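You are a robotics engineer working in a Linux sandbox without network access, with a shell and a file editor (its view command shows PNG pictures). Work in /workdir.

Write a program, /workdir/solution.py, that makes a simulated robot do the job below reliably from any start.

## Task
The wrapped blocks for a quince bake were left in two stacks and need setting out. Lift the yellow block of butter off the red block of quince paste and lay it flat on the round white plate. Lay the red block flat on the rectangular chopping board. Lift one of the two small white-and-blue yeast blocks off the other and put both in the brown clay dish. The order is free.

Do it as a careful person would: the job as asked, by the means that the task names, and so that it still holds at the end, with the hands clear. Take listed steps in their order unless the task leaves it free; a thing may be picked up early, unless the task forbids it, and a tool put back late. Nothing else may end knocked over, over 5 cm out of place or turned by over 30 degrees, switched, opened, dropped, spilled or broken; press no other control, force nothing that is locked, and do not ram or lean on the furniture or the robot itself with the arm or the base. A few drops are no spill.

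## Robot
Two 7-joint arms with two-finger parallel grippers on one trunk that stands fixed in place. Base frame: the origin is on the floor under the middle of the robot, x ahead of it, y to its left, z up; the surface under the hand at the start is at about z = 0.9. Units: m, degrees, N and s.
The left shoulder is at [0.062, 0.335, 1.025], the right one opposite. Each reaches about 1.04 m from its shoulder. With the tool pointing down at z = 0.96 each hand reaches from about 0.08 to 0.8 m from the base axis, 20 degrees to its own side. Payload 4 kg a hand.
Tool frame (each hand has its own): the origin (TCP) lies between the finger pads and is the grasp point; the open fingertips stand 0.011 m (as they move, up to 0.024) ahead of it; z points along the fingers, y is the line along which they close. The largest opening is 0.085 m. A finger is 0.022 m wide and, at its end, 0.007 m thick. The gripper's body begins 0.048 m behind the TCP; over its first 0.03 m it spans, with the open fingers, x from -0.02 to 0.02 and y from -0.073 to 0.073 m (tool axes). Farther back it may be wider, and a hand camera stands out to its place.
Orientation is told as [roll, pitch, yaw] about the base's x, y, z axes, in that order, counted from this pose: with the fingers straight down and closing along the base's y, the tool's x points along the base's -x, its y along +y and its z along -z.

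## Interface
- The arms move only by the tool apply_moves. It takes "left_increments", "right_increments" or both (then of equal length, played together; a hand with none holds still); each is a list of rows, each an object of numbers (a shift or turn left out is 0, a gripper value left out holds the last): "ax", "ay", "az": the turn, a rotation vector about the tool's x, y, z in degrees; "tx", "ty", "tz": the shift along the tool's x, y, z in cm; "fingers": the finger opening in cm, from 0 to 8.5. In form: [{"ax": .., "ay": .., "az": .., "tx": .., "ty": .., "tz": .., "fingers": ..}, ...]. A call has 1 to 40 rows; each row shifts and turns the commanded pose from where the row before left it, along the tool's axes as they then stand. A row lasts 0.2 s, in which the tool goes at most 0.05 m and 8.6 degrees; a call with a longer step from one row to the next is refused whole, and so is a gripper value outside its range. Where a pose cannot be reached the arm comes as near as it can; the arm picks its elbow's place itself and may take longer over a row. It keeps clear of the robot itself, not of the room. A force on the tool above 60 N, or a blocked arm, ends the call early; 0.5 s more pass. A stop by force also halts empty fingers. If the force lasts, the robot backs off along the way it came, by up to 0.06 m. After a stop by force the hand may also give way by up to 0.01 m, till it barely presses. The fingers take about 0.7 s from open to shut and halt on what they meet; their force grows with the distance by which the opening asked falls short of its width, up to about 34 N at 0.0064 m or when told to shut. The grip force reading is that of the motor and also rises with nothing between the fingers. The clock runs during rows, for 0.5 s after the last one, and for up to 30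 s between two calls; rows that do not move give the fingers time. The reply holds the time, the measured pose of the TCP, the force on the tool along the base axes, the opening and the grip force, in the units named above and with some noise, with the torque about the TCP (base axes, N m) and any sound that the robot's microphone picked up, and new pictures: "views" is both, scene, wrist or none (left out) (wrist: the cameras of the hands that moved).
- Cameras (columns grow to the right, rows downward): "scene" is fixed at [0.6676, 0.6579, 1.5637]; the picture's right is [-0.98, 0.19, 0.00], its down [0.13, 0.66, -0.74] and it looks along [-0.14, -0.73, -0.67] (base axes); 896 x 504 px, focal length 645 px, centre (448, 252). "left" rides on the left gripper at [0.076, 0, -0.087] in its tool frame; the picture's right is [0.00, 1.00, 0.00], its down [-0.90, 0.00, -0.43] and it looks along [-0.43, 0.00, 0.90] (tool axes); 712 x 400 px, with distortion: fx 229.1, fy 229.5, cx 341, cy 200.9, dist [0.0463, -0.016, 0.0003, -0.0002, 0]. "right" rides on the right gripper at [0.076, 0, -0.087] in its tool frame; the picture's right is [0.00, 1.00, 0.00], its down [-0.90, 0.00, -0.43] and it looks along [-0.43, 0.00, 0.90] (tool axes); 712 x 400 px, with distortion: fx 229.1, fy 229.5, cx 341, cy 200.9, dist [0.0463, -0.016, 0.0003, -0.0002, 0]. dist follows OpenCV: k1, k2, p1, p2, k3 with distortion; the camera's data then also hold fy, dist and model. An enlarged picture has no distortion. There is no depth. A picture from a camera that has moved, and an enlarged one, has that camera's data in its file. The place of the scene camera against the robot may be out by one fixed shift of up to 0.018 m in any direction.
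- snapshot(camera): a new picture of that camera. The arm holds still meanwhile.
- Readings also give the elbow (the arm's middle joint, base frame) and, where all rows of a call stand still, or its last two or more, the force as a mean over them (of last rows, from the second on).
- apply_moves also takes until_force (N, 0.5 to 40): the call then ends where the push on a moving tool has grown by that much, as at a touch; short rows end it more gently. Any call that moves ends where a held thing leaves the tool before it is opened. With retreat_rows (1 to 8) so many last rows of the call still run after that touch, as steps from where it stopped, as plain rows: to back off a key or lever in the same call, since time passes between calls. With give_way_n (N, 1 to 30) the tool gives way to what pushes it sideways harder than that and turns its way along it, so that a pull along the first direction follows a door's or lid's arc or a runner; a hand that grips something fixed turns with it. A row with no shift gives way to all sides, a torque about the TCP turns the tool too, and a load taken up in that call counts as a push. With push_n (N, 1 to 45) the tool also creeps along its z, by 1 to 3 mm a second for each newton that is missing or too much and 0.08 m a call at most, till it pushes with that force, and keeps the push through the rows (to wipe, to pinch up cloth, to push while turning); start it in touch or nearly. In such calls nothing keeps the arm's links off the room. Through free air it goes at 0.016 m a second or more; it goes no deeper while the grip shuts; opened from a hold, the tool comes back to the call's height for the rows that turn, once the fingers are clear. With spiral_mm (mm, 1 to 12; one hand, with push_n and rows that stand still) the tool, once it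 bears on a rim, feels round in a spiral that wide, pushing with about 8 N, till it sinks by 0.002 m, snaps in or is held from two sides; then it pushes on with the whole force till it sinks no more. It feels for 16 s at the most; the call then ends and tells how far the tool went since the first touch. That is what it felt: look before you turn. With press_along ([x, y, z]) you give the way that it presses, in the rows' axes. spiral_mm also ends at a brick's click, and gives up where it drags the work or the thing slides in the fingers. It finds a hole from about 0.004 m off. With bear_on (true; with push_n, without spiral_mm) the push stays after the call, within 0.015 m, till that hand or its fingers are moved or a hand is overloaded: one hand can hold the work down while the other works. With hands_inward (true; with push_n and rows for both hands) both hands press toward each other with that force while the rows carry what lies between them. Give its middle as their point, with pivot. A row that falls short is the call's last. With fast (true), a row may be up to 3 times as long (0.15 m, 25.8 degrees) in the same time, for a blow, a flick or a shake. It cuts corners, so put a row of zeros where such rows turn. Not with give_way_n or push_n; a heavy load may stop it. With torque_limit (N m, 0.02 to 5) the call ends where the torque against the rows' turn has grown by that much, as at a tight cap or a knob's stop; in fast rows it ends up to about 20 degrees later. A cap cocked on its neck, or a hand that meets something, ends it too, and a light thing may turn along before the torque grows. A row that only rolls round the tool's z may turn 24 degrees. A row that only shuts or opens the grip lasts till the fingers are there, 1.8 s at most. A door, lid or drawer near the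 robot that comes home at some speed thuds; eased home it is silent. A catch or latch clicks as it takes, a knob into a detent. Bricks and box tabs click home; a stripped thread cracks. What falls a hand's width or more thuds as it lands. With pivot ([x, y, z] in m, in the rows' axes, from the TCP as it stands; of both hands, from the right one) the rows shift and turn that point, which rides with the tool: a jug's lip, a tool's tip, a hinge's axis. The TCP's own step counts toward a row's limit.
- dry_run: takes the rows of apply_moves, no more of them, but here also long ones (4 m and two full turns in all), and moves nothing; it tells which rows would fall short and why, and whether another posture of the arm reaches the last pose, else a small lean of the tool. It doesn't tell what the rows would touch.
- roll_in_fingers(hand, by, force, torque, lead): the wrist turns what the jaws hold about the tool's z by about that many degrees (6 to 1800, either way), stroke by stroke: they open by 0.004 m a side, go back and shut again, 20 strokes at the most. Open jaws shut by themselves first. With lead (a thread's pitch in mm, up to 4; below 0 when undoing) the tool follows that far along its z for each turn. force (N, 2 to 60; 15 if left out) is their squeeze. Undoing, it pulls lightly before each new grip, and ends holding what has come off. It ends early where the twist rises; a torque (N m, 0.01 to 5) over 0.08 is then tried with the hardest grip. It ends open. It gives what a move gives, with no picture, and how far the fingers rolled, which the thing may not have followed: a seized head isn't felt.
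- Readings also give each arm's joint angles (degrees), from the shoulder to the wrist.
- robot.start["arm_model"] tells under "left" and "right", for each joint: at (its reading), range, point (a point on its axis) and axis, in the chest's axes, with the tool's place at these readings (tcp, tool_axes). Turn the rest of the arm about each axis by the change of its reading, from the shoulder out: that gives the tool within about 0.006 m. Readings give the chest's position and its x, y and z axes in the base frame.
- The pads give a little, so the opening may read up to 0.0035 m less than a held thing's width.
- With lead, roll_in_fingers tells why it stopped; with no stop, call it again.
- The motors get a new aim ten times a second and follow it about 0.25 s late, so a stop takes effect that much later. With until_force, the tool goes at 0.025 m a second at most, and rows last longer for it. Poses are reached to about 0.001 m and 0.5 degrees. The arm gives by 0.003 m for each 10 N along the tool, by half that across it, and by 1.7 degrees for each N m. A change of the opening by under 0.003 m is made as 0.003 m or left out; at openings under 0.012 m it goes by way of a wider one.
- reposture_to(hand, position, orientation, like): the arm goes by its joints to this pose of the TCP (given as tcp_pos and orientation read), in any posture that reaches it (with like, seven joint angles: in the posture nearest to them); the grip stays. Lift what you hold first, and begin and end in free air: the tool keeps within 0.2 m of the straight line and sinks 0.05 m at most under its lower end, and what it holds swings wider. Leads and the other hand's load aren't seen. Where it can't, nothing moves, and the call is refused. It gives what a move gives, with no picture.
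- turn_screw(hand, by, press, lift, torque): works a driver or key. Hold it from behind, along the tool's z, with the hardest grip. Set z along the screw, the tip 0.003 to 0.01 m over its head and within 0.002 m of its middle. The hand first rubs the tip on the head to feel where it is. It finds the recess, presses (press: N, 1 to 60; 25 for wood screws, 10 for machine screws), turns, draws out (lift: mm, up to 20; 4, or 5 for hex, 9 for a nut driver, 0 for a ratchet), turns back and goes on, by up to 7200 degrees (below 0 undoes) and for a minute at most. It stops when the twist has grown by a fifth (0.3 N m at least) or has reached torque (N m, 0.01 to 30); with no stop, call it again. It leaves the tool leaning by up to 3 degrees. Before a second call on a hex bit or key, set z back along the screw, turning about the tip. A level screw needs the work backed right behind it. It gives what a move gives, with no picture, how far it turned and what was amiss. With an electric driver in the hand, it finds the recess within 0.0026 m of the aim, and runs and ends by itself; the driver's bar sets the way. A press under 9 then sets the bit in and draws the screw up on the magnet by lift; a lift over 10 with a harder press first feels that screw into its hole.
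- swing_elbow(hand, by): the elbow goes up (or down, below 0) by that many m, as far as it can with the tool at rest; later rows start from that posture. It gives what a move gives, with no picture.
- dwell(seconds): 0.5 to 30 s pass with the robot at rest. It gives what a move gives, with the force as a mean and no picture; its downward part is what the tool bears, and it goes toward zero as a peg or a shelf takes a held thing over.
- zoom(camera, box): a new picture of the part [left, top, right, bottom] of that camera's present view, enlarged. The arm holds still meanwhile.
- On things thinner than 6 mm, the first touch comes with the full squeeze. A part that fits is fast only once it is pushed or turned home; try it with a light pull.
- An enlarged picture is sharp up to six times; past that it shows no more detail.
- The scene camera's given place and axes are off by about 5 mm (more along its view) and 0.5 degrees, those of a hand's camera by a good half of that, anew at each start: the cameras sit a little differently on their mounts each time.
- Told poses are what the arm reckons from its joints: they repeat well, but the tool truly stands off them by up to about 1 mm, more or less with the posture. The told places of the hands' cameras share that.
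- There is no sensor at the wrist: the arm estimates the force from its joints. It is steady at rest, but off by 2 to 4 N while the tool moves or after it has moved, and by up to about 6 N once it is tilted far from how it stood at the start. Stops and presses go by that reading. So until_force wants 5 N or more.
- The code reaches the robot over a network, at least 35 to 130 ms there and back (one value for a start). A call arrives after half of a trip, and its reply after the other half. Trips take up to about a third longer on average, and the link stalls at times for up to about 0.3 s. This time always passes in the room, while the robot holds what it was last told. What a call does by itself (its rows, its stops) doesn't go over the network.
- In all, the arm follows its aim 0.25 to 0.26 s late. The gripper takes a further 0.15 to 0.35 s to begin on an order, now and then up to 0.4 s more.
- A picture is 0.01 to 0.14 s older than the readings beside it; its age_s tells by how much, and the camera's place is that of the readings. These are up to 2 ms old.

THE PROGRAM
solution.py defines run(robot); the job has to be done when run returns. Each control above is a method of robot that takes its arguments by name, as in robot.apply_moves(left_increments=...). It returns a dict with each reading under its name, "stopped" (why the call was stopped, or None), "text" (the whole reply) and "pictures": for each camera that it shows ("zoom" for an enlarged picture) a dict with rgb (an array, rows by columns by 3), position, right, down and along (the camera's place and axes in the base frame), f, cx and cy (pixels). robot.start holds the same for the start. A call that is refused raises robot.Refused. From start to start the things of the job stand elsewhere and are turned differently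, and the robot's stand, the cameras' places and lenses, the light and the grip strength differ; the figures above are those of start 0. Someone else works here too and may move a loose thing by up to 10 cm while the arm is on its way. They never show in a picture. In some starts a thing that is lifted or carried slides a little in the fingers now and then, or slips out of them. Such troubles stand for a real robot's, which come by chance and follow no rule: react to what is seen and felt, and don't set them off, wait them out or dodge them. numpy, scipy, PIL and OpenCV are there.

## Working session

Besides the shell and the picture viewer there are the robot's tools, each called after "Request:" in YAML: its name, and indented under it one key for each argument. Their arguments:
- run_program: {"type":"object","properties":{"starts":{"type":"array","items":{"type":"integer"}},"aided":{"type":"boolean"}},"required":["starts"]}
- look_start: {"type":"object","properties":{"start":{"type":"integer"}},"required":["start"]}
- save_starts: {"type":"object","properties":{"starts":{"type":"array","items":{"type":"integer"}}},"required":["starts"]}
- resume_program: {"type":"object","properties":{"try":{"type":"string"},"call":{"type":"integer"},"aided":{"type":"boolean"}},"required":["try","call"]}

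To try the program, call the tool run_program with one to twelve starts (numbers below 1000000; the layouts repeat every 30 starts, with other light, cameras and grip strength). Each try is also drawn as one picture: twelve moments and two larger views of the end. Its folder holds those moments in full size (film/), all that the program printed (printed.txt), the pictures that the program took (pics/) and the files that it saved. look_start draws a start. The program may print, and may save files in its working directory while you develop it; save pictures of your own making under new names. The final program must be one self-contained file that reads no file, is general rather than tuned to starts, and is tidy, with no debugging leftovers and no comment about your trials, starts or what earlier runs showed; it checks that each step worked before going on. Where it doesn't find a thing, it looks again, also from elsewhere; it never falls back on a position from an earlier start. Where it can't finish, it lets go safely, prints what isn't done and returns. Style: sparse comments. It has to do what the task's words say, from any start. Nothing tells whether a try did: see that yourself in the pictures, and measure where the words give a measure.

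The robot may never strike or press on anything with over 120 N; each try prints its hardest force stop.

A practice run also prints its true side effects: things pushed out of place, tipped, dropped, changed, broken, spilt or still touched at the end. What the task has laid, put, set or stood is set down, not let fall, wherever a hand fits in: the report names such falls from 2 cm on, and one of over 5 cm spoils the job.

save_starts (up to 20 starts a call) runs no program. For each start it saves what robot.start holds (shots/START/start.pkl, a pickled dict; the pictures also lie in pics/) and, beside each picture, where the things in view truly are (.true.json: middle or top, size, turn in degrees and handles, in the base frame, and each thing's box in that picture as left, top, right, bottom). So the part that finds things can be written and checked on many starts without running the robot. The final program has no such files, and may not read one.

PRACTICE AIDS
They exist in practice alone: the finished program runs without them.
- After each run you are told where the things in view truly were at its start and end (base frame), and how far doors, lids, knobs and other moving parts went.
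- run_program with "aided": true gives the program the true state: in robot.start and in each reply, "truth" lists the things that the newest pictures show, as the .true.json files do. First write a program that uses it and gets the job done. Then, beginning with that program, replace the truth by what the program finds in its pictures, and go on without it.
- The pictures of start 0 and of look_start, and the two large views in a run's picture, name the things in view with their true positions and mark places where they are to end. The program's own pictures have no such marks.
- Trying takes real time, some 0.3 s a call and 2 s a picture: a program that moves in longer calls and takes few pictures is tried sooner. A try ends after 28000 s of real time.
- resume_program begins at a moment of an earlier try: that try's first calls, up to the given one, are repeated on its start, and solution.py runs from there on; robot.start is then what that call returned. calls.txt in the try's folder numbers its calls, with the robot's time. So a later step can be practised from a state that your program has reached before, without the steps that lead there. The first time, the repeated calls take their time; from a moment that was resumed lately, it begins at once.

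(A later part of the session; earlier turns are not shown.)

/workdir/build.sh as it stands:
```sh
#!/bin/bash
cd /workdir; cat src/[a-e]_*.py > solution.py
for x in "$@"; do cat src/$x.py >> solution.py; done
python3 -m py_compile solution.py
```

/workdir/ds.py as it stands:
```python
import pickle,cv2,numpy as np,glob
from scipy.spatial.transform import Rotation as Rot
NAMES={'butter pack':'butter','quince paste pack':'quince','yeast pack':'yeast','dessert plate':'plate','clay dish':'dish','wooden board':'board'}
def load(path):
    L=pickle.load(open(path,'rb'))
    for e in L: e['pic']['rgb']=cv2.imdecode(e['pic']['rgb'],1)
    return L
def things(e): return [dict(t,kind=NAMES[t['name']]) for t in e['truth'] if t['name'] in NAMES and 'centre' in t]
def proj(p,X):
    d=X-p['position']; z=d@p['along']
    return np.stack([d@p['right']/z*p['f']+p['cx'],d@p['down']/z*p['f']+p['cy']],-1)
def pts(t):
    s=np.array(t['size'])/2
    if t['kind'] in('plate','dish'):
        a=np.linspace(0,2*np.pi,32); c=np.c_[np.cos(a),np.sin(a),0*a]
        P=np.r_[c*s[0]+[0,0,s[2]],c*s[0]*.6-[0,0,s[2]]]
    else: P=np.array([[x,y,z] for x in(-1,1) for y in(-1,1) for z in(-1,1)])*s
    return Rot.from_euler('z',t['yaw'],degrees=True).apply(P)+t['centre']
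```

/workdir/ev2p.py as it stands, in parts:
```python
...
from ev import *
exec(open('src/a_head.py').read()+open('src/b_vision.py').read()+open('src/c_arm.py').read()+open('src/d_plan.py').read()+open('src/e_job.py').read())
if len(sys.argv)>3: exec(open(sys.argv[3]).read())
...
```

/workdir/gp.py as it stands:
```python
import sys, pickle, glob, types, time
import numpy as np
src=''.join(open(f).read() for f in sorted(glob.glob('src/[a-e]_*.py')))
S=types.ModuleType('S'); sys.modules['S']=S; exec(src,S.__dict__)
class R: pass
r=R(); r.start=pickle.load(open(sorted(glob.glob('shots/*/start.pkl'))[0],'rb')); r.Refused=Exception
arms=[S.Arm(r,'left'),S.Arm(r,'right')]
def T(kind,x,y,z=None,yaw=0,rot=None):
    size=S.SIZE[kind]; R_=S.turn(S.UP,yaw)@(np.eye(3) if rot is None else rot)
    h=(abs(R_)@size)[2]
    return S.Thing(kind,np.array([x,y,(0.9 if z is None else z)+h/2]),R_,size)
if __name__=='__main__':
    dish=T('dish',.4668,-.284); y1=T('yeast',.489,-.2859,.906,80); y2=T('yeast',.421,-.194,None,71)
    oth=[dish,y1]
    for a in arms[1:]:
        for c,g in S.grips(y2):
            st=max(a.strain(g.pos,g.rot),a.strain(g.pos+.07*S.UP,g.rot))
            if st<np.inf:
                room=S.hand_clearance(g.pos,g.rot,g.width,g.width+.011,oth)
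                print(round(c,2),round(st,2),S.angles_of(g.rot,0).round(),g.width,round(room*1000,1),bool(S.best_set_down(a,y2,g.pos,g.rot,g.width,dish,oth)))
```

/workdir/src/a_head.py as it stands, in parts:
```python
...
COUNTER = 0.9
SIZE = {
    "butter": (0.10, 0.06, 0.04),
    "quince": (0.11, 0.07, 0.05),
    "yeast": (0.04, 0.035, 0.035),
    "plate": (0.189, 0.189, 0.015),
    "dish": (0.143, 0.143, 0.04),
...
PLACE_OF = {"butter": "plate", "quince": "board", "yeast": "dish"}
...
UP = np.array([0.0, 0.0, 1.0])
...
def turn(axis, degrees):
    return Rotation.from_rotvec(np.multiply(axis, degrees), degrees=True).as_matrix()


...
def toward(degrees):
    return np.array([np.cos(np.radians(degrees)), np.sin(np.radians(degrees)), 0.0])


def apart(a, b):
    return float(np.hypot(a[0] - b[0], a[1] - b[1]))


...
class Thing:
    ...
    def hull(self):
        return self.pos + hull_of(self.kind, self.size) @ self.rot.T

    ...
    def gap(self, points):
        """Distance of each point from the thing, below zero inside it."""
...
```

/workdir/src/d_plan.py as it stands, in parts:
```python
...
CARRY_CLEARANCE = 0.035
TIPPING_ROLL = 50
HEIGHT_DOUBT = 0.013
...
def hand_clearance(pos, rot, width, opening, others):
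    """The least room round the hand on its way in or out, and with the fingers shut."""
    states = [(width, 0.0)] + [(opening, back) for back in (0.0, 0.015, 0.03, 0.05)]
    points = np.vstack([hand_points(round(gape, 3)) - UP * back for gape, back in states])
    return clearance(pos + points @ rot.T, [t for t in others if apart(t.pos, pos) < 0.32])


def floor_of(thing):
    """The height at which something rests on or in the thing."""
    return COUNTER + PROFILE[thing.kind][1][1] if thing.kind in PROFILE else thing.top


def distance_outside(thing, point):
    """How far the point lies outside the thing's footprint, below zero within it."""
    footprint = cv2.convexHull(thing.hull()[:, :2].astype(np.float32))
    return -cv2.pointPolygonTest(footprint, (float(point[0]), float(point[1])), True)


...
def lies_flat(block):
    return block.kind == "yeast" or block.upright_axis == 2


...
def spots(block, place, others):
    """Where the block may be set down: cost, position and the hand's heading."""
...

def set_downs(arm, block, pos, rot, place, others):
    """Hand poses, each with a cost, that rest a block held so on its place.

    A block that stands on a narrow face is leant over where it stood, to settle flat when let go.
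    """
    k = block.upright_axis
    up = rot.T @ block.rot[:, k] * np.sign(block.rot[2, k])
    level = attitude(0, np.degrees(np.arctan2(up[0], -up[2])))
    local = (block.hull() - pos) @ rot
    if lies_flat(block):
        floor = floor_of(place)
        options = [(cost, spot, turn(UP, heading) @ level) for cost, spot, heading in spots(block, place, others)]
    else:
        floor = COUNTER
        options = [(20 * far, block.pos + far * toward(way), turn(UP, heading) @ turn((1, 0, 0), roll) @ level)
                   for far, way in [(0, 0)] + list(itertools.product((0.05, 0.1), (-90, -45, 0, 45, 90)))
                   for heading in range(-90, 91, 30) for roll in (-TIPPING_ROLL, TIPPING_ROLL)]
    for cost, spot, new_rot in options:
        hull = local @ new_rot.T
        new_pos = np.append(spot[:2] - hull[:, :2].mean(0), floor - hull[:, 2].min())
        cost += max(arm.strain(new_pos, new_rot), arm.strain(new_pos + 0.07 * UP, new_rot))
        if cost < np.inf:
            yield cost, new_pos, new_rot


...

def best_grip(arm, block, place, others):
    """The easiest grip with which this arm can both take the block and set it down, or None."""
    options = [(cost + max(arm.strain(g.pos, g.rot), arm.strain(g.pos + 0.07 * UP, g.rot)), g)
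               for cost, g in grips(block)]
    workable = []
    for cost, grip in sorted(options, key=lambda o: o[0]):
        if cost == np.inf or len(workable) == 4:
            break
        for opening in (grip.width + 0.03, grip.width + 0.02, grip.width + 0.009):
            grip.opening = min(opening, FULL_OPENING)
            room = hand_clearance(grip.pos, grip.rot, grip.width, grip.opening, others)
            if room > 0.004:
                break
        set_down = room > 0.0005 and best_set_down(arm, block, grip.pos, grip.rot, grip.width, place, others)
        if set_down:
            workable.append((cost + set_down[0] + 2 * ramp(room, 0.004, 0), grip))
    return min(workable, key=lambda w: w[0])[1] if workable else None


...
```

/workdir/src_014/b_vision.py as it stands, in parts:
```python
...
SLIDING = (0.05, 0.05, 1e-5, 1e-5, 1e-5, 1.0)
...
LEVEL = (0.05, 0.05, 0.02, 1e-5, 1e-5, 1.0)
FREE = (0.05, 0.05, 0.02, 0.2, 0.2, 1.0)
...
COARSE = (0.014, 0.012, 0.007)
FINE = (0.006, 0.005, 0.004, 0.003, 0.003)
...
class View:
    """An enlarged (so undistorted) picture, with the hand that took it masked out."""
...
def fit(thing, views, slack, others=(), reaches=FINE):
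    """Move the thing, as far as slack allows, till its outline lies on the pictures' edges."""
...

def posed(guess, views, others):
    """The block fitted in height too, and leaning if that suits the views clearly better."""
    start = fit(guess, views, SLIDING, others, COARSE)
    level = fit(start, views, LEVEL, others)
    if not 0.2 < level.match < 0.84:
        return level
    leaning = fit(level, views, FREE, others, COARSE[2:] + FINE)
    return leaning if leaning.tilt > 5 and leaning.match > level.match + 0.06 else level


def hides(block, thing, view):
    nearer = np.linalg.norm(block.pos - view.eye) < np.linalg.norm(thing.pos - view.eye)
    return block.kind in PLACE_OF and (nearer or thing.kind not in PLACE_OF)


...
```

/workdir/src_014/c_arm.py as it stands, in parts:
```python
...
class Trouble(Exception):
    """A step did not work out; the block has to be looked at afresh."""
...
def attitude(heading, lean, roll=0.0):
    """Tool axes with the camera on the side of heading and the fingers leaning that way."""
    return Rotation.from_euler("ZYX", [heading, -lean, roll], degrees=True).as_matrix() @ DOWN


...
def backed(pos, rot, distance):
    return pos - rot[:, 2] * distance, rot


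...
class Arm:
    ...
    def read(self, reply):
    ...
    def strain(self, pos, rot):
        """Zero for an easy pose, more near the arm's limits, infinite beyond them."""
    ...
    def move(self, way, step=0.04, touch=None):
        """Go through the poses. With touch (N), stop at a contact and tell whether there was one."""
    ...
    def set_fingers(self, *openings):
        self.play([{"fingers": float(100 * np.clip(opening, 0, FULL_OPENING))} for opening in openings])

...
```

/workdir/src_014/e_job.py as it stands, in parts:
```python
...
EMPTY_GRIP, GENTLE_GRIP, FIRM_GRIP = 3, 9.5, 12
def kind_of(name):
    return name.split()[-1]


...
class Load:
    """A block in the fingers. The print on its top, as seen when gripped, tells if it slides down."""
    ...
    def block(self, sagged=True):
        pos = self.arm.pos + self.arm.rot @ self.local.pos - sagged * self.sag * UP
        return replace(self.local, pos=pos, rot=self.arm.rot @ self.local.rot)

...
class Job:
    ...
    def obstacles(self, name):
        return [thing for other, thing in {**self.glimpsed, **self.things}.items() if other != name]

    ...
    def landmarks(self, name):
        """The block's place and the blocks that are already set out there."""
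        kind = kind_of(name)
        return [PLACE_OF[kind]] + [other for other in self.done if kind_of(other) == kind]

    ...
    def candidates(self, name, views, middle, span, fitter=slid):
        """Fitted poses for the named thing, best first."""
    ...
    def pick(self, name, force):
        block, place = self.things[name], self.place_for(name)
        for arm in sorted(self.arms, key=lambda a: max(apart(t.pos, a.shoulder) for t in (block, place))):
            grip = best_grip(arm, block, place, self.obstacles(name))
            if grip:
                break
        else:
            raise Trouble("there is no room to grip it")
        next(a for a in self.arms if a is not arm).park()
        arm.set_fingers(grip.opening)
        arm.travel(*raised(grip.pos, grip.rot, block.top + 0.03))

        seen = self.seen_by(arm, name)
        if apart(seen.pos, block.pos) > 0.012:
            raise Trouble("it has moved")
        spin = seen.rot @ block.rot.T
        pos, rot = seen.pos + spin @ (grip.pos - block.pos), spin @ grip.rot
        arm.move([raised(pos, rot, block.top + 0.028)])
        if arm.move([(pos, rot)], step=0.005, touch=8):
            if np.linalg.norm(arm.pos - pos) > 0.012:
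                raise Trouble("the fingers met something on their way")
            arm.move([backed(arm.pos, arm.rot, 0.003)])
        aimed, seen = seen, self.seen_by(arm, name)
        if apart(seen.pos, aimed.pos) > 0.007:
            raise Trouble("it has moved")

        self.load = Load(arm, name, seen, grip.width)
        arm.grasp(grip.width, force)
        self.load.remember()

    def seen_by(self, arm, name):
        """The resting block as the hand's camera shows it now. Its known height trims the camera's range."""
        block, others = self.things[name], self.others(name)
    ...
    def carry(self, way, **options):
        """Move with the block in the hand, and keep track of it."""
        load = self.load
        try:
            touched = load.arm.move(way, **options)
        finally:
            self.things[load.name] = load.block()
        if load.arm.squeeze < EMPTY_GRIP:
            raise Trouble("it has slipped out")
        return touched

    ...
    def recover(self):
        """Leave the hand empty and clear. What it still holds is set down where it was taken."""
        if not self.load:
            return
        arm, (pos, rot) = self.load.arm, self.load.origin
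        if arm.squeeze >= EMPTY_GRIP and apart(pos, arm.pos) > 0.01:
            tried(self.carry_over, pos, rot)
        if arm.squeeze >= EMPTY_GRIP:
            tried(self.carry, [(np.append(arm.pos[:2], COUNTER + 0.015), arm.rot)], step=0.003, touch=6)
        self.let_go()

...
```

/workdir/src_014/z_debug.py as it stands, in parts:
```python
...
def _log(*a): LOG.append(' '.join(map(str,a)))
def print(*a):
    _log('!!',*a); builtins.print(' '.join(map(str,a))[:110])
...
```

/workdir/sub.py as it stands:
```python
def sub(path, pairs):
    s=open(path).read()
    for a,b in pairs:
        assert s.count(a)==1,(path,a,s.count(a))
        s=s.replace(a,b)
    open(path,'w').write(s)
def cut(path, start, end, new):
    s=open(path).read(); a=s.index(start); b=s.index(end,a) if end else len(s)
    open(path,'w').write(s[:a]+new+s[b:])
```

View /workdir/pics/a.png

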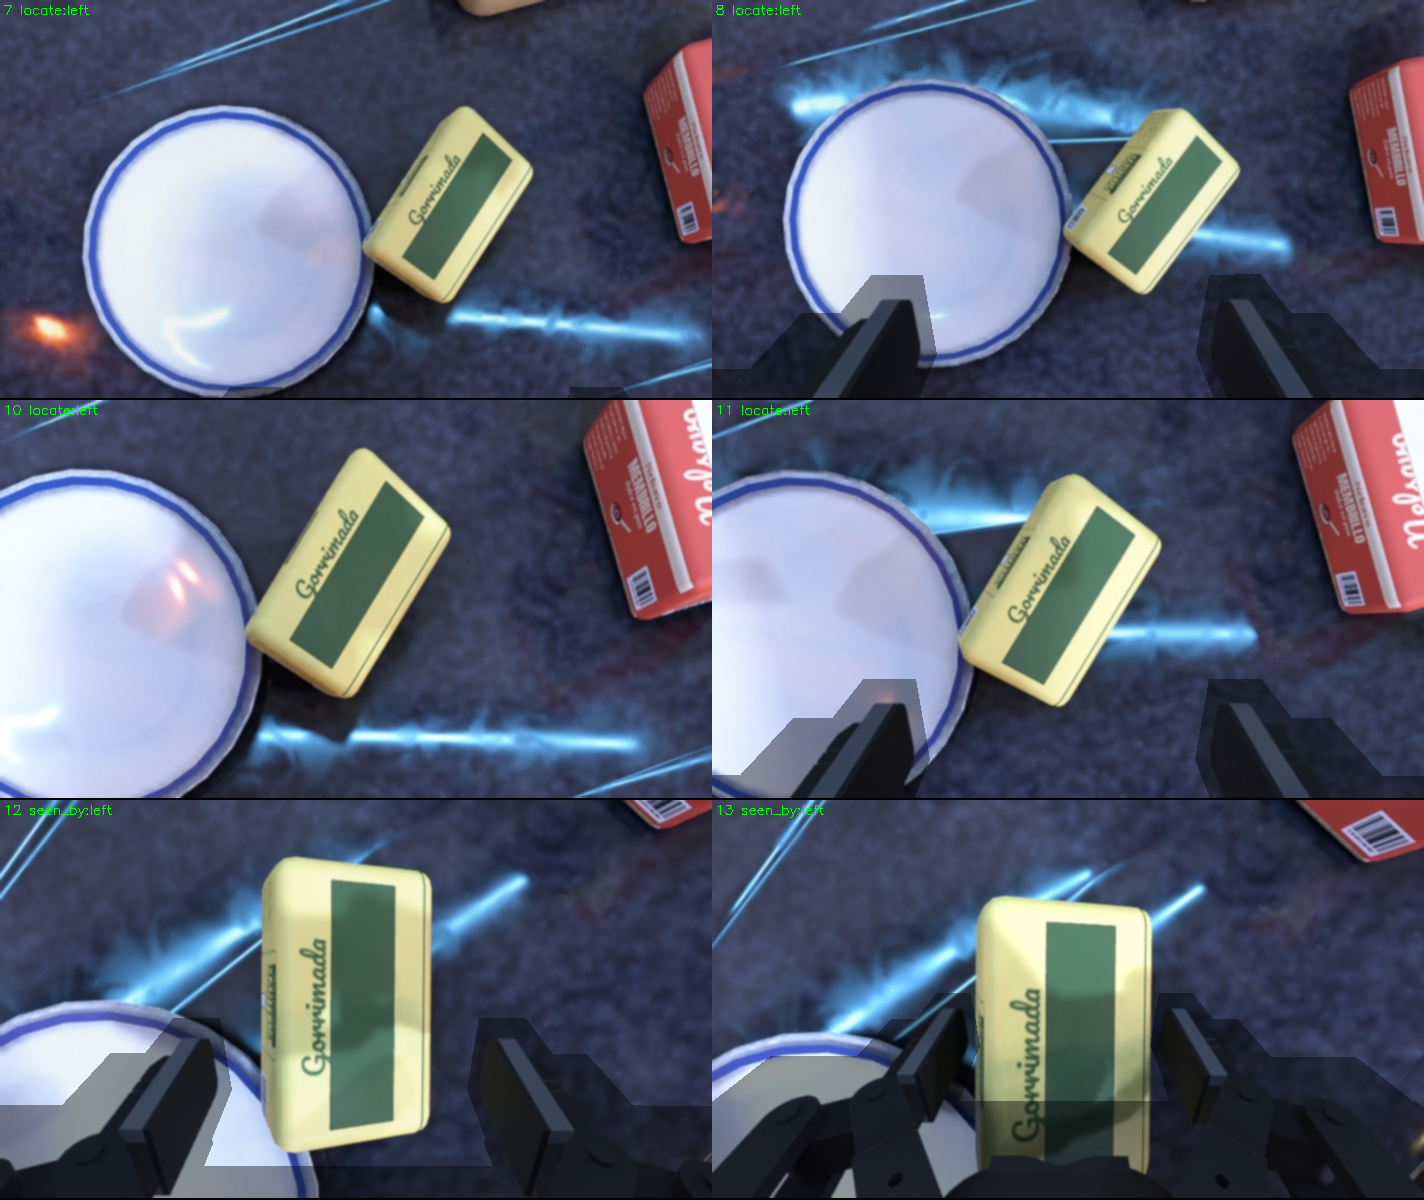

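```bash
cd /workdir && cat > ev4.py <<'EOF'
"""python3 ev4.py globs [all]: tilt found in locate pairs against the truth"""
import sys,time
from ev import *
exec(''.join(open(f).read() for f in sorted(glob.glob('src/[a-e]_*.py'))))
def mk(e):
    h=e['tag'].split(':')[1]; r=e['r']
    R=Rotation.from_euler('xyz',r[h+'_orientation'],degrees=True).as_matrix()@np.diag([-1.,1,-1])
    return View(e['pic'],np.array(r[h+'_tcp_pos']),R,r[h+'_gripper_width'],0.)
def tr(e): return [(Thing(t['kind'],np.array(t['centre']),turn(UP,t['yaw']),SIZE[t['kind']]),t['tilt']) for t in ds.things(e)]
n=bad=0; cpu=[]
for f in sorted(sum([glob.glob(f'runs/{g}/log.pkl') for g in sys.argv[1].split(',')],[])):
    L=ds.load(f); f=f[5:-8]; i=0; seen=[]
    while i<len(L)-1:
        e=L[i]
        if not e['tag'].startswith('locate'): i+=1; continue
        i+=2; TT=tr(L[i-1]); B=[(t,tl) for t,tl in TT if t.kind in PLACE_OF]
        p=L[i-1]['pic']; c=p['position']+p['along']*.2
        if not B: continue
        t,tl=min(B,key=lambda b:apart(b[0].pos,c)-b[0].pos[2]*.5); tl=min(tl,abs(90-tl),abs(180-tl))
        if apart(t.pos,c)>.04 or min([apart(t.pos,u.pos) for u,_ in tr(e)]+[1])>.003: continue
        if tl<5 and (len(sys.argv)<3 or any(np.linalg.norm(s-t.pos)<.002 for s in seen)): continue
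        seen.append(t.pos)
        j=Job.__new__(Job); j.things={(u.kind if u.kind!='yeast' else 'second yeast'):u for u,_ in TT if u is not t and not(u.kind=='yeast'==t.kind and apart(u.pos,t.pos)<.015)}
        V=[mk(e),mk(L[i-1])]; t0=time.process_time()
        F=j.candidates('first yeast' if t.kind=='yeast' else t.kind,V,t.pos,.18,posed); cpu.append(time.process_time()-t0); n+=1
        b=F[0] if F else None
        wrong=b is None or abs(b.tilt-tl)>7 or b.match<.7 or apart(b.pos,t.pos)>.008
        bad+=wrong
        if wrong or tl>=5: print('BAD' if wrong else '   ',f,i-2,t.kind,'true',tl,b and f'found {b.tilt:.0f} up{b.upright_axis} m{b.match:.2f} {((b.pos-t.pos)*1000).round()}')
print(n,'pairs',bad,'bad; cpu mean %.1f max %.1f'%(np.mean(cpu),max(cpu)))
EOF
python3 ev4.py '011*,012*,013*,014*,015*'; python3 - <<'EOF'
from sub import *
cut('/workdir/src/b_vision.py','def posed(','def hides(','''def posed(guess, views, others):
    """The block fitted in height too, and leaning if that suits the views clearly better."""
    level = fit(fit(guess, views, SLIDING, others, COARSE), views, LEVEL, others)
    if not 0.2 < level.match < 0.92:
        return level
    hinges = np.delete(level.rot.T, level.upright_axis, axis=0)
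    turns = [turn(hinge, angle) for hinge in hinges for angle in (-20, 20)] if level.match > 0.55 else []
    leaning = max((fit(replace(level, rot=rot @ level.rot), views, FREE, others, COARSE[2:] + FINE)
                   for rot in [np.eye(3)] + turns), key=lambda t: t.match)
    return leaning if leaning.tilt > 5 and leaning.match > level.match + 0.05 else level


''')
EOF
echo NEW; python3 ev4.py '011*,012*,013*,014*,015*'
```

```text
    011_start0 23 quince true 13 found 13 up2 m0.96 [-2.  3. -3.]
    012_start34 9 butter true 5 found 0 up2 m0.91 [ 0.  2. -6.]
    014_start64 9 butter true 5 found 0 up2 m0.88 [ 1.  2. -1.]
BAD 015_start72 10 butter true 22 found 0 up2 m0.79 [-3. -3.  0.]
BAD 015_start72 14 butter true 20 found 0 up2 m0.83 [-2. -2.  1.]
    015_start73 12 butter true 5 found 0 up2 m0.98 [ 0. -1. -5.]
    015_start74 7 butter true 34 found 32 up2 m0.91 [-3. -1. -1.]
    015_start74 12 butter true 34 found 31 up2 m0.91 [-3. -1.  0.]
    015_start75 7 butter true 7 found 0 up2 m0.94 [-4. -3. -1.]
    015_start76 7 butter true 13 found 13 up2 m0.97 [-2.  1.  0.]
    015_start76 12 butter true 16 found 16 up2 m0.94 [-1.  1.  0.]
11 pairs 2 bad; cpu mean 0.3 max 0.3
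NEW
    011_start0 23 quince true 13 found 13 up2 m0.96 [-2.  3. -3.]
    012_start34 9 butter true 5 found 5 up2 m0.99 [ 0.  3. -6.]
    014_start64 9 butter true 5 found 7 up2 m0.99 [ 1.  3. -1.]
    015_start72 10 butter true 22 found 22 up2 m0.96 [-1. -1.  1.]
    015_start72 14 butter true 20 found 22 up2 m0.96 [-0. -1.  2.]
    015_start73 12 butter true 5 found 0 up2 m0.98 [ 0. -1. -5.]
    015_start74 7 butter true 34 found 34 up2 m0.93 [-3. -1. -1.]
    015_start74 12 butter true 34 found 33 up2 m0.92 [-3. -1.  1.]
    015_start75 7 butter true 7 found 0 up2 m0.94 [-4. -3. -1.]
    015_start76 7 butter true 13 found 13 up2 m0.97 [-2.  1.  0.]
    015_start76 12 butter true 16 found 16 up2 m0.94 [-1.  1.  1.]
11 pairs 0 bad; cpu mean 0.3 max 0.4
```

```bash
cd /workdir && time python3 ev4.py '011*,012*,013*,014*,015*' all | grep -v "^   "
```

```text
BAD 011_start15 27 yeast true 0 found 9 up2 m0.95 [ 1. -2.  1.]
BAD 011_start15 36 yeast true 0 found 7 up2 m0.91 [ 1. -1.  2.]
BAD 011_start2 36 yeast true 0 found 21 up0 m0.82 [-1.  0.  9.]
BAD 012_start34 33 yeast true 0 found 7 up2 m0.95 [-6. -2.  6.]
BAD 012_start34 42 yeast true 0 found 8 up2 m0.90 [-5. -2.  5.]
BAD 012_start35 10 butter true 0 found 23 up1 m0.69 [ 0. -0. -6.]
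BAD 012_start44 36 yeast true 0 found 12 up2 m0.85 [0. 5. 2.]
BAD 012_start48 20 quince true 0 found 9 up2 m0.71 [0. 0. 2.]
BAD 012_start48 48 quince true 0 found 11 up1 m0.87 [-2. -2.  1.]
BAD 012_start48 104 quince true 0 found 0 up2 m0.62 [-0.  4.  5.]
BAD 012_start48 117 quince true 0 found 0 up2 m0.62 [0. 4. 4.]
BAD 014_start64 27 yeast true 0 found 9 up2 m0.94 [-2. -2.  6.]
BAD 014_start64 36 yeast true 0 found 9 up2 m0.92 [-1. -2.  3.]
BAD 014_start67 36 yeast true 0 found 13 up2 m0.90 [-1.  2. -6.]
BAD 014_start68 36 yeast true 0 found 20 up0 m0.82 [-3. -1.  8.]
BAD 015_start75 51 yeast true 0 found 11 up2 m0.91 [ 3. -3.  2.]
BAD 015_start77 54 yeast true 0 found 7 up2 m0.78 [ 1.  2. -1.]
399 pairs 17 bad; cpu mean 0.4 max 0.7
real	3m17.083s
user	3m16.978s
sys	0m0.504s
```

```bash
cd /workdir && python3 - <<'EOF'
s=open('ev4.py').read()
s=s.replace("        b=F[0] if F else None\n","""        b=F[0] if F else None
        if b and b.tilt>1: print('  lean',f,t.kind,'true',tl,'found %.0f m%.2f level %.2f'%(b.tilt,b.match,max(x.match for x in j.candidates('first yeast' if t.kind=='yeast' else t.kind,V,t.pos,.18,lambda g,v,o:fit(fit(g,v,SLIDING,o,COARSE),v,LEVEL,o)))))
""")
open('ev4b.py','w').write(s)
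EOF
python3 ev4b.py '011_start15,011_start2,011_start0,012_start34,012_start44,014_start6[478],015_start7[24567]' all | grep "^  lean"
```

```text
  lean 011_start0 quince true 13 found 13 m0.96 level 0.79
  lean 011_start0 yeast true 0 found 6 m0.86 level 0.80
  lean 011_start15 yeast true 0 found 9 m0.95 level 0.87
  lean 011_start15 yeast true 0 found 7 m0.91 level 0.84
  lean 011_start2 yeast true 0 found 21 m0.82 level 0.75
  lean 012_start34 butter true 5 found 5 m0.99 level 0.91
  lean 012_start34 yeast true 0 found 7 m0.95 level 0.88
  lean 012_start34 yeast true 0 found 8 m0.90 level 0.82
  lean 012_start44 yeast true 0 found 12 m0.85 level 0.77
  lean 014_start64 butter true 5 found 7 m0.99 level 0.88
  lean 014_start64 yeast true 0 found 9 m0.94 level 0.88
  lean 014_start64 yeast true 0 found 9 m0.92 level 0.84
  lean 014_start67 yeast true 0 found 13 m0.90 level 0.79
  lean 014_start68 yeast true 0 found 20 m0.82 level 0.68
  lean 015_start72 butter true 22 found 22 m0.96 level 0.79
  lean 015_start72 butter true 20 found 22 m0.96 level 0.83
  lean 015_start72 yeast true 0 found 5 m0.92 level 0.85
  lean 015_start74 butter true 34 found 34 m0.93 level 0.66
  lean 015_start74 butter true 34 found 33 m0.92 level 0.67
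  lean 015_start75 yeast true 0 found 11 m0.91 level 0.79
  lean 015_start76 butter true 13 found 13 m0.97 level 0.81
  lean 015_start76 butter true 16 found 16 m0.94 level 0.79
  lean 015_start77 yeast true 0 found 7 m0.78 level 0.72
```

```bash
cd /workdir && python3 - <<'EOF'
from sub import *
sub('src/b_vision.py',[("""    return leaning if leaning.tilt > 5 and leaning.match > level.match + 0.05 else level
""","""    least_tilt, least_gain = (15, 0.15) if level.kind == "yeast" else (5, 0.06)
    return leaning if leaning.tilt > least_tilt and leaning.match > level.match + least_gain else level
""")])
sub('src/e_job.py',[("""        self.load = Load(arm, name, seen, grip.width)
""","""        self.load = Load(arm, name, seen, grip.width)
        if seen.kind != "yeast":
            arm.set_fingers(grip.width + 0.001)
            if arm.squeeze > GENTLE_GRIP:
                raise Trouble("it lies askew in the fingers")
""")])
EOF
for s in 79 74; do grep -v "cpu\|cand\|   pic\|in-hand" runs/015_start$s/log.txt | awk '/set_out \[.quince/{p=1} /set_out \[.first/{p=0} p' | sed 's/ elb.*\] j .*\]/ /' | cut -c1-130 | grep -B1 -A2 "TEST DROP\|locate" | head -24; done
```

```text
   mv l 2  t 61.8 [0.4527, 0.2395, 1.039] [0.0, 24.6, 166.3] w 0.0851 0.0 F [-0.6, -0.4, 1.0]   
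   locate  quince [0.4996 0.2289 0.925 ] up2 tilt0 yaw-0 m0.96 | err [-0.4  1.9  0. ] true yaw0 tilt0 
>> pick ['quince']
   mv l 1  t 63.0 [0.4526, 0.2395, 1.0389] [0.0, 24.8, 166.3] w 0.0851 0.0 F [-0.6, -0.7, 1.0]   
--
   mv l 5  t 71.9 [0.577, 0.2121, 0.9778] [-0.3, 24.8, 179.8] w 0.0752 0.5 F [-0.3, 0.6, 0.8]   
   TEST DROP quince row 2
   mv l 1  t 73.0 [0.5766, 0.2129, 0.9783] [-0.1, 24.8, 179.9] w 0.0686 22.3 F [0.6, 0.1, 0.5]   
!! quince: test: the held thing left the tool
--
   mv l 2  t 88.2 [0.4078, 0.2452, 1.0396] [0.1, 24.5, 165.6] w 0.0848 0.1 F [0.5, -0.3, 0.9]   
   locate  quince [0.4549 0.2333 0.925 ] up2 tilt0 yaw-0 m0.97 | err [-0.1  2.3  0. ] true yaw0 tilt0 
>> pick ['quince']
   mv l 1  t 89.3 [0.4078, 0.2451, 1.0395] [0.0, 24.7, 165.5] w 0.0848 0.0 F [0.5, -0.2, 0.5]   
--
   mv l 3  t 100.0 [0.4815, 0.2283, 0.96] [-0.2, 24.8, 179.6] w 0.0752 0.2 F [-0.7, 0.9, 1.7]   
   TEST DROP quince row 0
   mv l 1  t 101.2 [0.4816, 0.2283, 0.9605] [-0.4, 24.8, 179.3] w 0.0683 17.8 F [0.1, 1.2, 1.2]   
!! quince: test: the held thing left the tool
--
   mv l 2  t 109.6 [0.4079, 0.2464, 1.0732] [-0.1, 24.6, 165.5] w 0.0848 0.0 F [0.4, 0.3, -0.4]   
   locate  quince [0.4277 0.2362 0.925 ] up2 tilt0 yaw-1 m0.97 | err [-0.3  2.2  0. ] true yaw-1 tilt0 
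>> pick ['quince']
   mv l 1  t 110.8 [0.4074, 0.2462, 1.0734] [-0.1, 24.7, 165.4] w 0.0848 0.0 F [0.8, 0.0, -0.4]   
   mv l 2  t 100.2 [0.4036, 0.2065, 1.0403] [0.3, 24.7, 159.5] w 0.0853 0.0 F [-0.9, -1.1, -2.3]   
   locate  quince [0.4474 0.1887 0.925 ] up2 tilt0 yaw1 m0.97 | err [-2.6 -1.3  0. ] true yaw1 tilt0 
>> pick ['quince']
   mv l 1  t 101.3 [0.403, 0.2065, 1.0407] [0.2, 24.9, 159.5] w 0.0853 0.0 F [-0.8, -0.5, -2.3]   
--
   mv l 8  t 113.3 [0.5899, 0.1894, 0.9779] [-0.2, 24.7, -179.8] w 0.0752 0.0 F [-3.2, 0.0, -1.2]   
   TEST DROP quince row 5
   mv l 1  t 114.6 [0.5901, 0.1893, 0.9784] [-0.2, 24.8, -179.9] w 0.0684 9.9 F [-3.3, 1.5, -0.9]   
!! quince: test: the held thing left the tool
--
   mv l 2  t 130.3 [0.3476, 0.207, 1.0399] [-0.2, 25.2, 155.8] w 0.0853 0.1 F [-0.7, -0.6, -1.0]   
   locate  quince [0.3922 0.1875 0.925 ] up2 tilt0 yaw1 m0.98 | err [-2.8 -1.5  0. ] true yaw1 tilt0 
>> pick ['quince']
   mv l 1  t 131.5 [0.3475, 0.207, 1.0399] [-0.1, 25.2, 155.8] w 0.0853 0.1 F [-0.7, -0.7, -0.9]   
--
   refit True board [0.6776 0.19   0.9085] up2 tilt0 yaw90 m0.99 | err [-3.4 -1.  -0.5] true yaw-90 tilt0 
   locate  quince [0.6774 0.1876 0.942 ] up2 tilt0 yaw0 m0.96 | err [-2.6 -1.4 -1. ] true yaw0 tilt0 
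```

```bash
cd /workdir && python3 - <<'EOF'
from sub import *
sub('src/e_job.py',[("""            touched = load.arm.move(way, **options)
        finally:
""","""            touched = load.arm.move(way, **options)
        except Trouble:
            load.origin = load.arm.pos, load.arm.rot
            raise
        finally:
"""),
('''"""Leave the hand empty and clear. What it still holds is set down where it was taken."""''',
 '''"""Leave the hand empty and clear. A block is set down where it was taken, or where its carry failed."""'''),
])
EOF
cat > src/z_stage.py <<'EOF'


# ================= development only: stand blocks on their side, misplace the containers
import random, collections
_rng=random.Random(); _did=set(); _put=Job.put
def _staged(self):
    load,arm=self.load,self.load.arm; name=load.name
    if name in _did: return _put(self)
    _did.add(name)
    if name=='butter' or (name=='quince' and _rng.random()<.6):
        b=load.block(); oth=self.obstacles(name); local=(b.hull()-arm.pos)@arm.rot
        best=None
        for _ in range(3000):
            rot=turn(UP,_rng.uniform(-40,40))@turn((1,0,0),_rng.choice((-1,1))*72)@attitude(0,arm.angles[1])
            spot=np.array([_rng.uniform(b.pos[0],b.pos[0]+.2),_rng.uniform(-.1,.45),0]); hull=local@rot.T
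            pos=np.append(spot[:2]-hull[:,:2].mean(0),COUNTER+.012-hull[:,2].min())
            if any(distance_outside(t,spot)<.07 for t in oth) or arm.strain(pos,rot)>1.5 or arm.strain(pos+.08*UP,rot)>2: continue
            if hand_clearance(pos,rot,load.width,.085,oth)>0.002: best=pos,rot; break
        if best:
            pos,rot=best
            arm.move([(arm.pos+.1*UP,arm.rot),(pos+.1*UP,rot)],step=.03); arm.move([(pos,rot)],step=.01)
            arm.set_fingers(.085); self.load=None; arm.move([backed(arm.pos,arm.rot,.07)],step=.015)
            self.things[name]=replace(b,pos=np.append(pos[:2],.93))
            _log('   TEST DROP side'); raise Trouble('test: stood on its side')
    place=PLACE_OF[kind_of(name)]; shift=_rng.uniform(.04,.1)*toward(_rng.uniform(0,360))
    for n in self.landmarks(name): self.things[n].pos=self.things[n].pos+shift
    _log('   TEST shift',place,shift.round(3)); _put(self)
Job.put=_staged
EOF
./build.sh z_debug z_stage && echo ok
```

```text
ok
```

Request:
run_program:
  starts: [90,91,94,98]
  aided: true

```text
start 90: the program ran to its end; ended at 211 s after 170 calls; force stops 0; side effects: none; picture: runs/016_start90/film.png
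truly, at the start (base frame, m): butter pack middle [0.58, 0.09, 0.97], turned -90.0 degrees; dessert plate top [0.574, 0.252, 0.904], turned 0.0 degrees; quince paste pack middle [0.58, 0.09, 0.925], turned 0.0 degrees; wooden board middle [0.81, 0.09, 0.909], turned -90.0 degrees; yeast pack middle [0.58, -0.07, 0.952], turned -90.0 degrees; clay dish top [0.751, -0.191, 0.906], turned 156.0 degrees; yeast pack middle [0.58, -0.07, 0.917], turned -90.0 degrees; dessert plate middle [0.574, 0.252, 0.91], turned 0.0 degrees; clay dish middle [0.751, -0.191, 0.921], turned 156.0 degrees
truly, at the end (base frame, m): butter pack middle [0.576, 0.254, 0.927], turned -15.0 degrees; dessert plate top [0.574, 0.252, 0.904], turned 0.0 degrees; quince paste pack middle [0.812, 0.092, 0.943], turned 0.0 degrees; wooden board middle [0.81, 0.09, 0.909], turned -90.0 degrees; yeast pack middle [0.774, -0.191, 0.923], turned -90.0 degrees; clay dish top [0.751, -0.191, 0.906], turned 156.0 degrees; yeast pack middle [0.729, -0.189, 0.923], turned -90.0 degrees; dessert plate middle [0.574, 0.252, 0.91], turned 0.0 degrees
truly, parts that move: wide top drawer slides from 0 (shut) to 400 (open) mm: 0 at the start, 0 to 0 on the way, 0 at the end; soap pump slides from 0 (shut) to 18 (open) mm: -0 at the start, -0 to -0 on the way, -0 at the end; wide middle drawer slides from 0 (shut) to 400 (open) mm: 0 at the start, 0 to 0 on the way, 0 at the end; tap temperature collar turns from 0 (shut) to 60 (open) degrees: 0 at the start, 0 to 0 on the way, 0 at the end
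second yeast: the dish is not where it was
second yeast: the first yeast is not where it was
All four blocks are set out.

start 91: the program ran to its end; ended at 161 s after 132 calls; force stops 0; side effects: none; picture: runs/016_start91/film.png
truly, at the start (base frame, m): butter pack middle [0.419, -0.01, 0.97], turned -90.0 degrees; dessert plate top [0.49, 0.311, 0.904], turned 104.0 degrees; quince paste pack middle [0.419, -0.01, 0.925], turned 0.0 degrees; wooden board middle [0.708, -0.002, 0.909], turned -90.0 degrees; yeast pack middle [0.419, -0.17, 0.952], turned -90.0 degrees; clay dish top [0.484, -0.354, 0.906], turned -83.0 degrees; yeast pack middle [0.419, -0.17, 0.917], turned -90.0 degrees; dessert plate middle [0.49, 0.311, 0.91], turned 104.0 degrees; clay dish middle [0.484, -0.354, 0.921], turned -83.0 degrees
truly, at the end (base frame, m): butter pack middle [0.492, 0.314, 0.927], turned 15.0 degrees; dessert plate top [0.49, 0.311, 0.904], turned 103.0 degrees; quince paste pack middle [0.708, 0.001, 0.943], turned -1.0 degrees; wooden board middle [0.708, -0.002, 0.909], turned -90.0 degrees; yeast pack middle [0.503, -0.362, 0.923], turned -110.0 degrees; clay dish top [0.484, -0.354, 0.906], turned -83.0 degrees; yeast pack middle [0.458, -0.345, 0.923], turned -110.0 degrees; serving spoon middle [0.674, 0.532, 1.066], turned -119.0 degrees; clay dish middle [0.484, -0.354, 0.921], turned -83.0 degrees; nylon turner middle [0.657, 0.563, 1.035], turned -179.0 degrees; ladle middle [0.677, 0.59, 1.052], turned 118.0 degrees; dessert plate middle [0.49, 0.311, 0.91], turned 103.0 degrees; whisk middle [0.728, 0.555, 1.084], turned -14.0 degrees; soap pump middle [0.773, -0.25, 1.054], slid to -0.0 (shut 0.0, open 0.018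)
truly, parts that move: soap pump slides from 0 (shut) to 18 (open) mm: -0 at the start, -0 to -0 on the way, -0 at the end; wide top drawer slides from 0 (shut) to 400 (open) mm: 0 at the start, 0 to 0 on the way, 0 at the end; front right burner knob turns from 0 (shut) to 170 (open) degrees: 0 at the start, 0 to 0 on the way, 0 at the end
second yeast: it is not where it was
All four blocks are set out.

start 94: the program ran to its end; ended at 178 s after 143 calls; force stops 0; side effects: none; picture: runs/016_start94/film.png
truly, at the start (base frame, m): butter pack middle [0.493, -0.01, 0.97], turned -90.0 degrees; dessert plate top [0.506, 0.338, 0.904], turned 8.0 degrees; quince paste pack middle [0.493, -0.01, 0.925], turned 0.0 degrees; wooden board middle [0.753, 0.198, 0.909], turned -83.0 degrees; yeast pack middle [0.493, -0.17, 0.952], turned -90.0 degrees; clay dish top [0.532, -0.343, 0.906], turned 41.0 degrees; yeast pack middle [0.493, -0.17, 0.917], turned -90.0 degrees; clay dish middle [0.532, -0.343, 0.921], turned 41.0 degrees; dessert plate middle [0.506, 0.338, 0.91], turned 8.0 degrees; soap pump middle [0.847, -0.25, 1.054], slid to -0.0 (shut 0.0, open 0.018)
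truly, at the end (base frame, m): butter pack middle [0.506, 0.336, 0.927], turned 15.0 degrees; dessert plate top [0.505, 0.338, 0.904], turned 8.0 degrees; quince paste pack middle [0.754, 0.195, 0.943], turned 7.0 degrees; wooden board middle [0.753, 0.198, 0.909], turned -83.0 degrees; yeast pack middle [0.554, -0.341, 0.923], turned -80.0 degrees; clay dish top [0.532, -0.343, 0.906], turned 41.0 degrees; yeast pack middle [0.507, -0.349, 0.923], turned -80.0 degrees; clay dish middle [0.532, -0.343, 0.921], turned 41.0 degrees; dessert plate middle [0.505, 0.338, 0.91], turned 8.0 degrees; serving spoon middle [0.724, 0.533, 1.066], turned -118.0 degrees; nylon turner middle [0.707, 0.563, 1.035], turned -179.0 degrees; ladle middle [0.727, 0.59, 1.052], turned 118.0 degrees; whisk middle [0.778, 0.555, 1.084], turned -14.0 degrees
truly, parts that move: soap pump slides from 0 (shut) to 18 (open) mm: -0 at the start, -0 to -0 on the way, -0 at the end; wide top drawer slides from 0 (shut) to 400 (open) mm: 0 at the start, 0 to 0 on the way, 0 at the end; front right burner knob turns from 0 (shut) to 170 (open) degrees: 0 at the start, 0 to 0 on the way, 0 at the end; wide middle drawer slides from 0 (shut) to 400 (open) mm: 0 at the start, 0 to 0 on the way, 0 at the end; water filter lever turns from 0 (shut) to 80 (open) degrees: 0 at the start, 0 to 0 on the way, 0 at the end
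All four blocks are set out.

start 98: the program ran to its end; ended at 156 s after 120 calls; force stops 0; side effects: none; picture: runs/016_start98/film.png
truly, at the start (base frame, m): butter pack middle [0.5, 0.127, 0.97], turned -90.0 degrees; dessert plate top [0.491, 0.469, 0.904], turned 6.0 degrees; quince paste pack middle [0.5, 0.127, 0.925], turned 0.0 degrees; wooden board middle [0.732, 0.088, 0.909], turned -167.0 degrees; yeast pack middle [0.5, -0.033, 0.952], turned -90.0 degrees; clay dish top [0.65, -0.284, 0.906], turned -81.0 degrees; yeast pack middle [0.5, -0.033, 0.917], turned -90.0 degrees; clay dish middle [0.65, -0.284, 0.921], turned -81.0 degrees; dessert plate middle [0.491, 0.469, 0.91], turned 6.0 degrees
truly, at the end (base frame, m): butter pack middle [0.49, 0.469, 0.929], turned 0.0 degrees; dessert plate top [0.491, 0.469, 0.904], turned 6.0 degrees; quince paste pack middle [0.732, 0.088, 0.943], turned 13.0 degrees; wooden board middle [0.732, 0.088, 0.909], turned -167.0 degrees; yeast pack middle [0.673, -0.28, 0.923], turned -180.0 degrees; clay dish top [0.65, -0.284, 0.906], turned -81.0 degrees; yeast pack middle [0.626, -0.28, 0.923], turned -180.0 degrees; serving spoon middle [0.674, 0.533, 1.066], turned -118.0 degrees; nylon turner middle [0.657, 0.563, 1.035], turned -179.0 degrees; ladle middle [0.677, 0.59, 1.052], turned 118.0 degrees; whisk middle [0.728, 0.555, 1.084], turned -14.0 degrees; dessert plate middle [0.491, 0.469, 0.91], turned 6.0 degrees
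truly, parts that move: wide top drawer slides from 0 (shut) to 400 (open) mm: 0 at the start, 0 to 0 on the way, 0 at the end; soap pump slides from 0 (shut) to 18 (open) mm: -0 at the start, -0 to -0 on the way, -0 at the end; front right burner knob turns from 0 (shut) to 170 (open) degrees: 0 at the start, 0 to 0 on the way, 0 at the end; back right burner knob turns from 0 (shut) to 170 (open) degrees: 0 at the start, 0 to 0 on the way, 0 at the end; wide middle drawer slides from 0 (shut) to 400 (open) mm: 0 at the start, 0 to 0 on the way, 0 at the end; tap lever turns from 0 (shut) to 28 (open) degrees: -0 at the start, -0 to -0 on the way, -0 at the end; tap temperature collar turns from 0 (shut) to 60 (open) degrees: 0 at the start, 0 to 0 on the way, 0 at the end
All four blocks are set out.
```

```bash
cd /workdir && python3 - <<'EOF'
from gp import *
rng=np.random.default_rng(1)
for kind in('butter','quince'):
  for nm,rot in(('side',S.turn((1,0,0),90)),('end',S.turn((0,1,0),90))):
    ok=n=0;t0=time.process_time()
    while n<30:
        x0=rng.uniform(.42,.58); y0=rng.uniform(-.01,.25)
        dish=T('dish',rng.uniform(.46,.75),min(y0-.27,rng.uniform(-.35,-.1))); plate=T('plate',rng.uniform(.45,.66),y0+rng.uniform(.24,.35)); board=T('board',x0+.23,y0,None,90)
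        oth=[dish,plate,board,T('yeast',x0,y0-.16,None,90),T('yeast',x0,y0-.16,.935,90)]+([T('quince',x0,y0)] if kind=='butter' else [])
        a,b=(np.array([x0,y0]),(plate if kind=='butter' else board).pos[:2]); p=a+rng.random()*(b-a)
        z=max([.9]+[S.floor_of(o) for o in oth if S.distance_outside(o,p)<0])
        blk=T(kind,*p,z,rng.uniform(0,180) if kind=='butter' else rng.uniform(-30,30),rot)
        if any(o.gap(blk.hull()).min()<-.004 for o in oth): continue
        n+=1; ok+=any(S.best_grip(a,blk,plate if kind=='butter' else board,oth) for a in arms)
    print(kind,nm,ok,n,'%.1f s'%((time.process_time()-t0)/n))
EOF
python3 - <<'EOF'
from sub import *
sub('/workdir/src/z_stage.py',[("COUNTER+.012-hull","COUNTER+.004+_/3000*.05-hull"),("*72)","*68)"),("    place=PLACE_OF[kind_of(name)]; shift","    return _put(self)\n    place=PLACE_OF[kind_of(name)]; shift")])
EOF
./build.sh z_debug z_stage
```

```text
butter side 9 30 1.2 s
butter end 3 30 1.7 s
quince side 4 30 1.3 s
quince end 5 30 1.2 s
```

```bash
cd /workdir && python3 - <<'EOF'
from sub import *
cut('src/d_plan.py','def set_downs(','def best_grip(','''def clear_spots(block, others):
    """Room to lay a block over, near where it stands or on the board: cost and position on the surface."""
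    shifts = [(0, 0)] + list(itertools.product((0.05, 0.1), (-90, -45, 0, 45, 90)))
    found = [(20 * far, block.pos + far * toward(way), None) for far, way in shifts]
    found += [(1.0, t.pos + far * t.rot[:, 0], t) for t in others if t.kind == "board" for far in (-0.03, 0, 0.03)]
    return [(cost, np.append(pos[:2], base.top if base else COUNTER)) for cost, pos, base in found
            if all(distance_outside(t, pos) > 0.08 for t in others if t is not base)]


def set_downs(arm, block, pos, rot, place, others):
    """Hand poses, each with a cost, that rest a block held so on its place.

    A block that stands on a narrow face is first leant over, to settle flat when let go.
    """
    k = block.upright_axis
    up = rot.T @ block.rot[:, k] * np.sign(block.rot[2, k])
    level = attitude(0, np.degrees(np.arctan2(up[0], -up[2])))
    local = (block.hull() - pos) @ rot
    if lies_flat(block):
        options = [(cost, np.append(spot[:2], floor_of(place)), turn(UP, heading) @ level)
                   for cost, spot, heading in spots(block, place, others)]
    else:
        options = [(cost, spot, turn(UP, heading) @ turn((1, 0, 0), roll) @ level)
                   for cost, spot in clear_spots(block, others)
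                   for heading in range(-90, 91, 30) for roll in (-TIPPING_ROLL, TIPPING_ROLL)]
    for cost, spot, new_rot in options:
        hull = local @ new_rot.T
        new_pos = spot - np.append(hull[:, :2].mean(0), hull[:, 2].min())
        cost += max(arm.strain(new_pos, new_rot), arm.strain(new_pos + 0.07 * UP, new_rot))
        if cost < np.inf:
            yield cost, new_pos, new_rot


def best_set_down(arm, block, pos, rot, width, place, others):
    """The cheapest set-down with room for the hand: cost, position and axes, or None."""
    for cost, new_pos, new_rot in sorted(set_downs(arm, block, pos, rot, place, others), key=lambda s: s[0])[:80]:
        if hand_clearance(new_pos, new_rot, width, width + 0.01, others) > 0.001:
            return cost, new_pos, new_rot
    return None


''')
sub('src/d_plan.py',[("TIPPING_ROLL = 50","TIPPING_ROLL = 45")])
EOF
cat > tp.py <<'EOF'
from gp import *
rng=np.random.default_rng(1)
for kind in('butter','quince'):
  for nm,rot in(('side',S.turn((1,0,0),90)),('end',S.turn((0,1,0),90))):
    ok=n=0;t0=time.process_time()
    while n<30:
        x0=rng.uniform(.42,.58); y0=rng.uniform(-.01,.25)
        dish=T('dish',rng.uniform(.46,.75),min(y0-.27,rng.uniform(-.35,-.1))); plate=T('plate',rng.uniform(.45,.66),y0+rng.uniform(.24,.35)); board=T('board',x0+.23,y0,None,90)
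        oth=[dish,plate,board,T('yeast',x0,y0-.16,None,90),T('yeast',x0,y0-.16,.935,90)]+([T('quince',x0,y0)] if kind=='butter' else [])
        a,b=(np.array([x0,y0]),(plate if kind=='butter' else board).pos[:2]); p=a+rng.random()*(b-a)
        z=max([.9]+[S.floor_of(o) for o in oth if S.distance_outside(o,p)<0])
        blk=T(kind,*p,z,rng.uniform(0,180) if kind=='butter' else rng.uniform(-30,30),rot)
        if any(o.gap(blk.hull()).min()<-.004 for o in oth): continue
        n+=1; ok+=any(S.best_grip(a,blk,plate if kind=='butter' else board,oth) for a in arms)
    print(kind,nm,ok,n,'%.1f s'%((time.process_time()-t0)/n))
EOF
python3 tp.py; ./build.sh z_debug z_stage
```

```text
butter side 28 30 0.1 s
butter end 30 30 0.0 s
quince side 30 30 0.0 s
quince end 30 30 0.0 s
```

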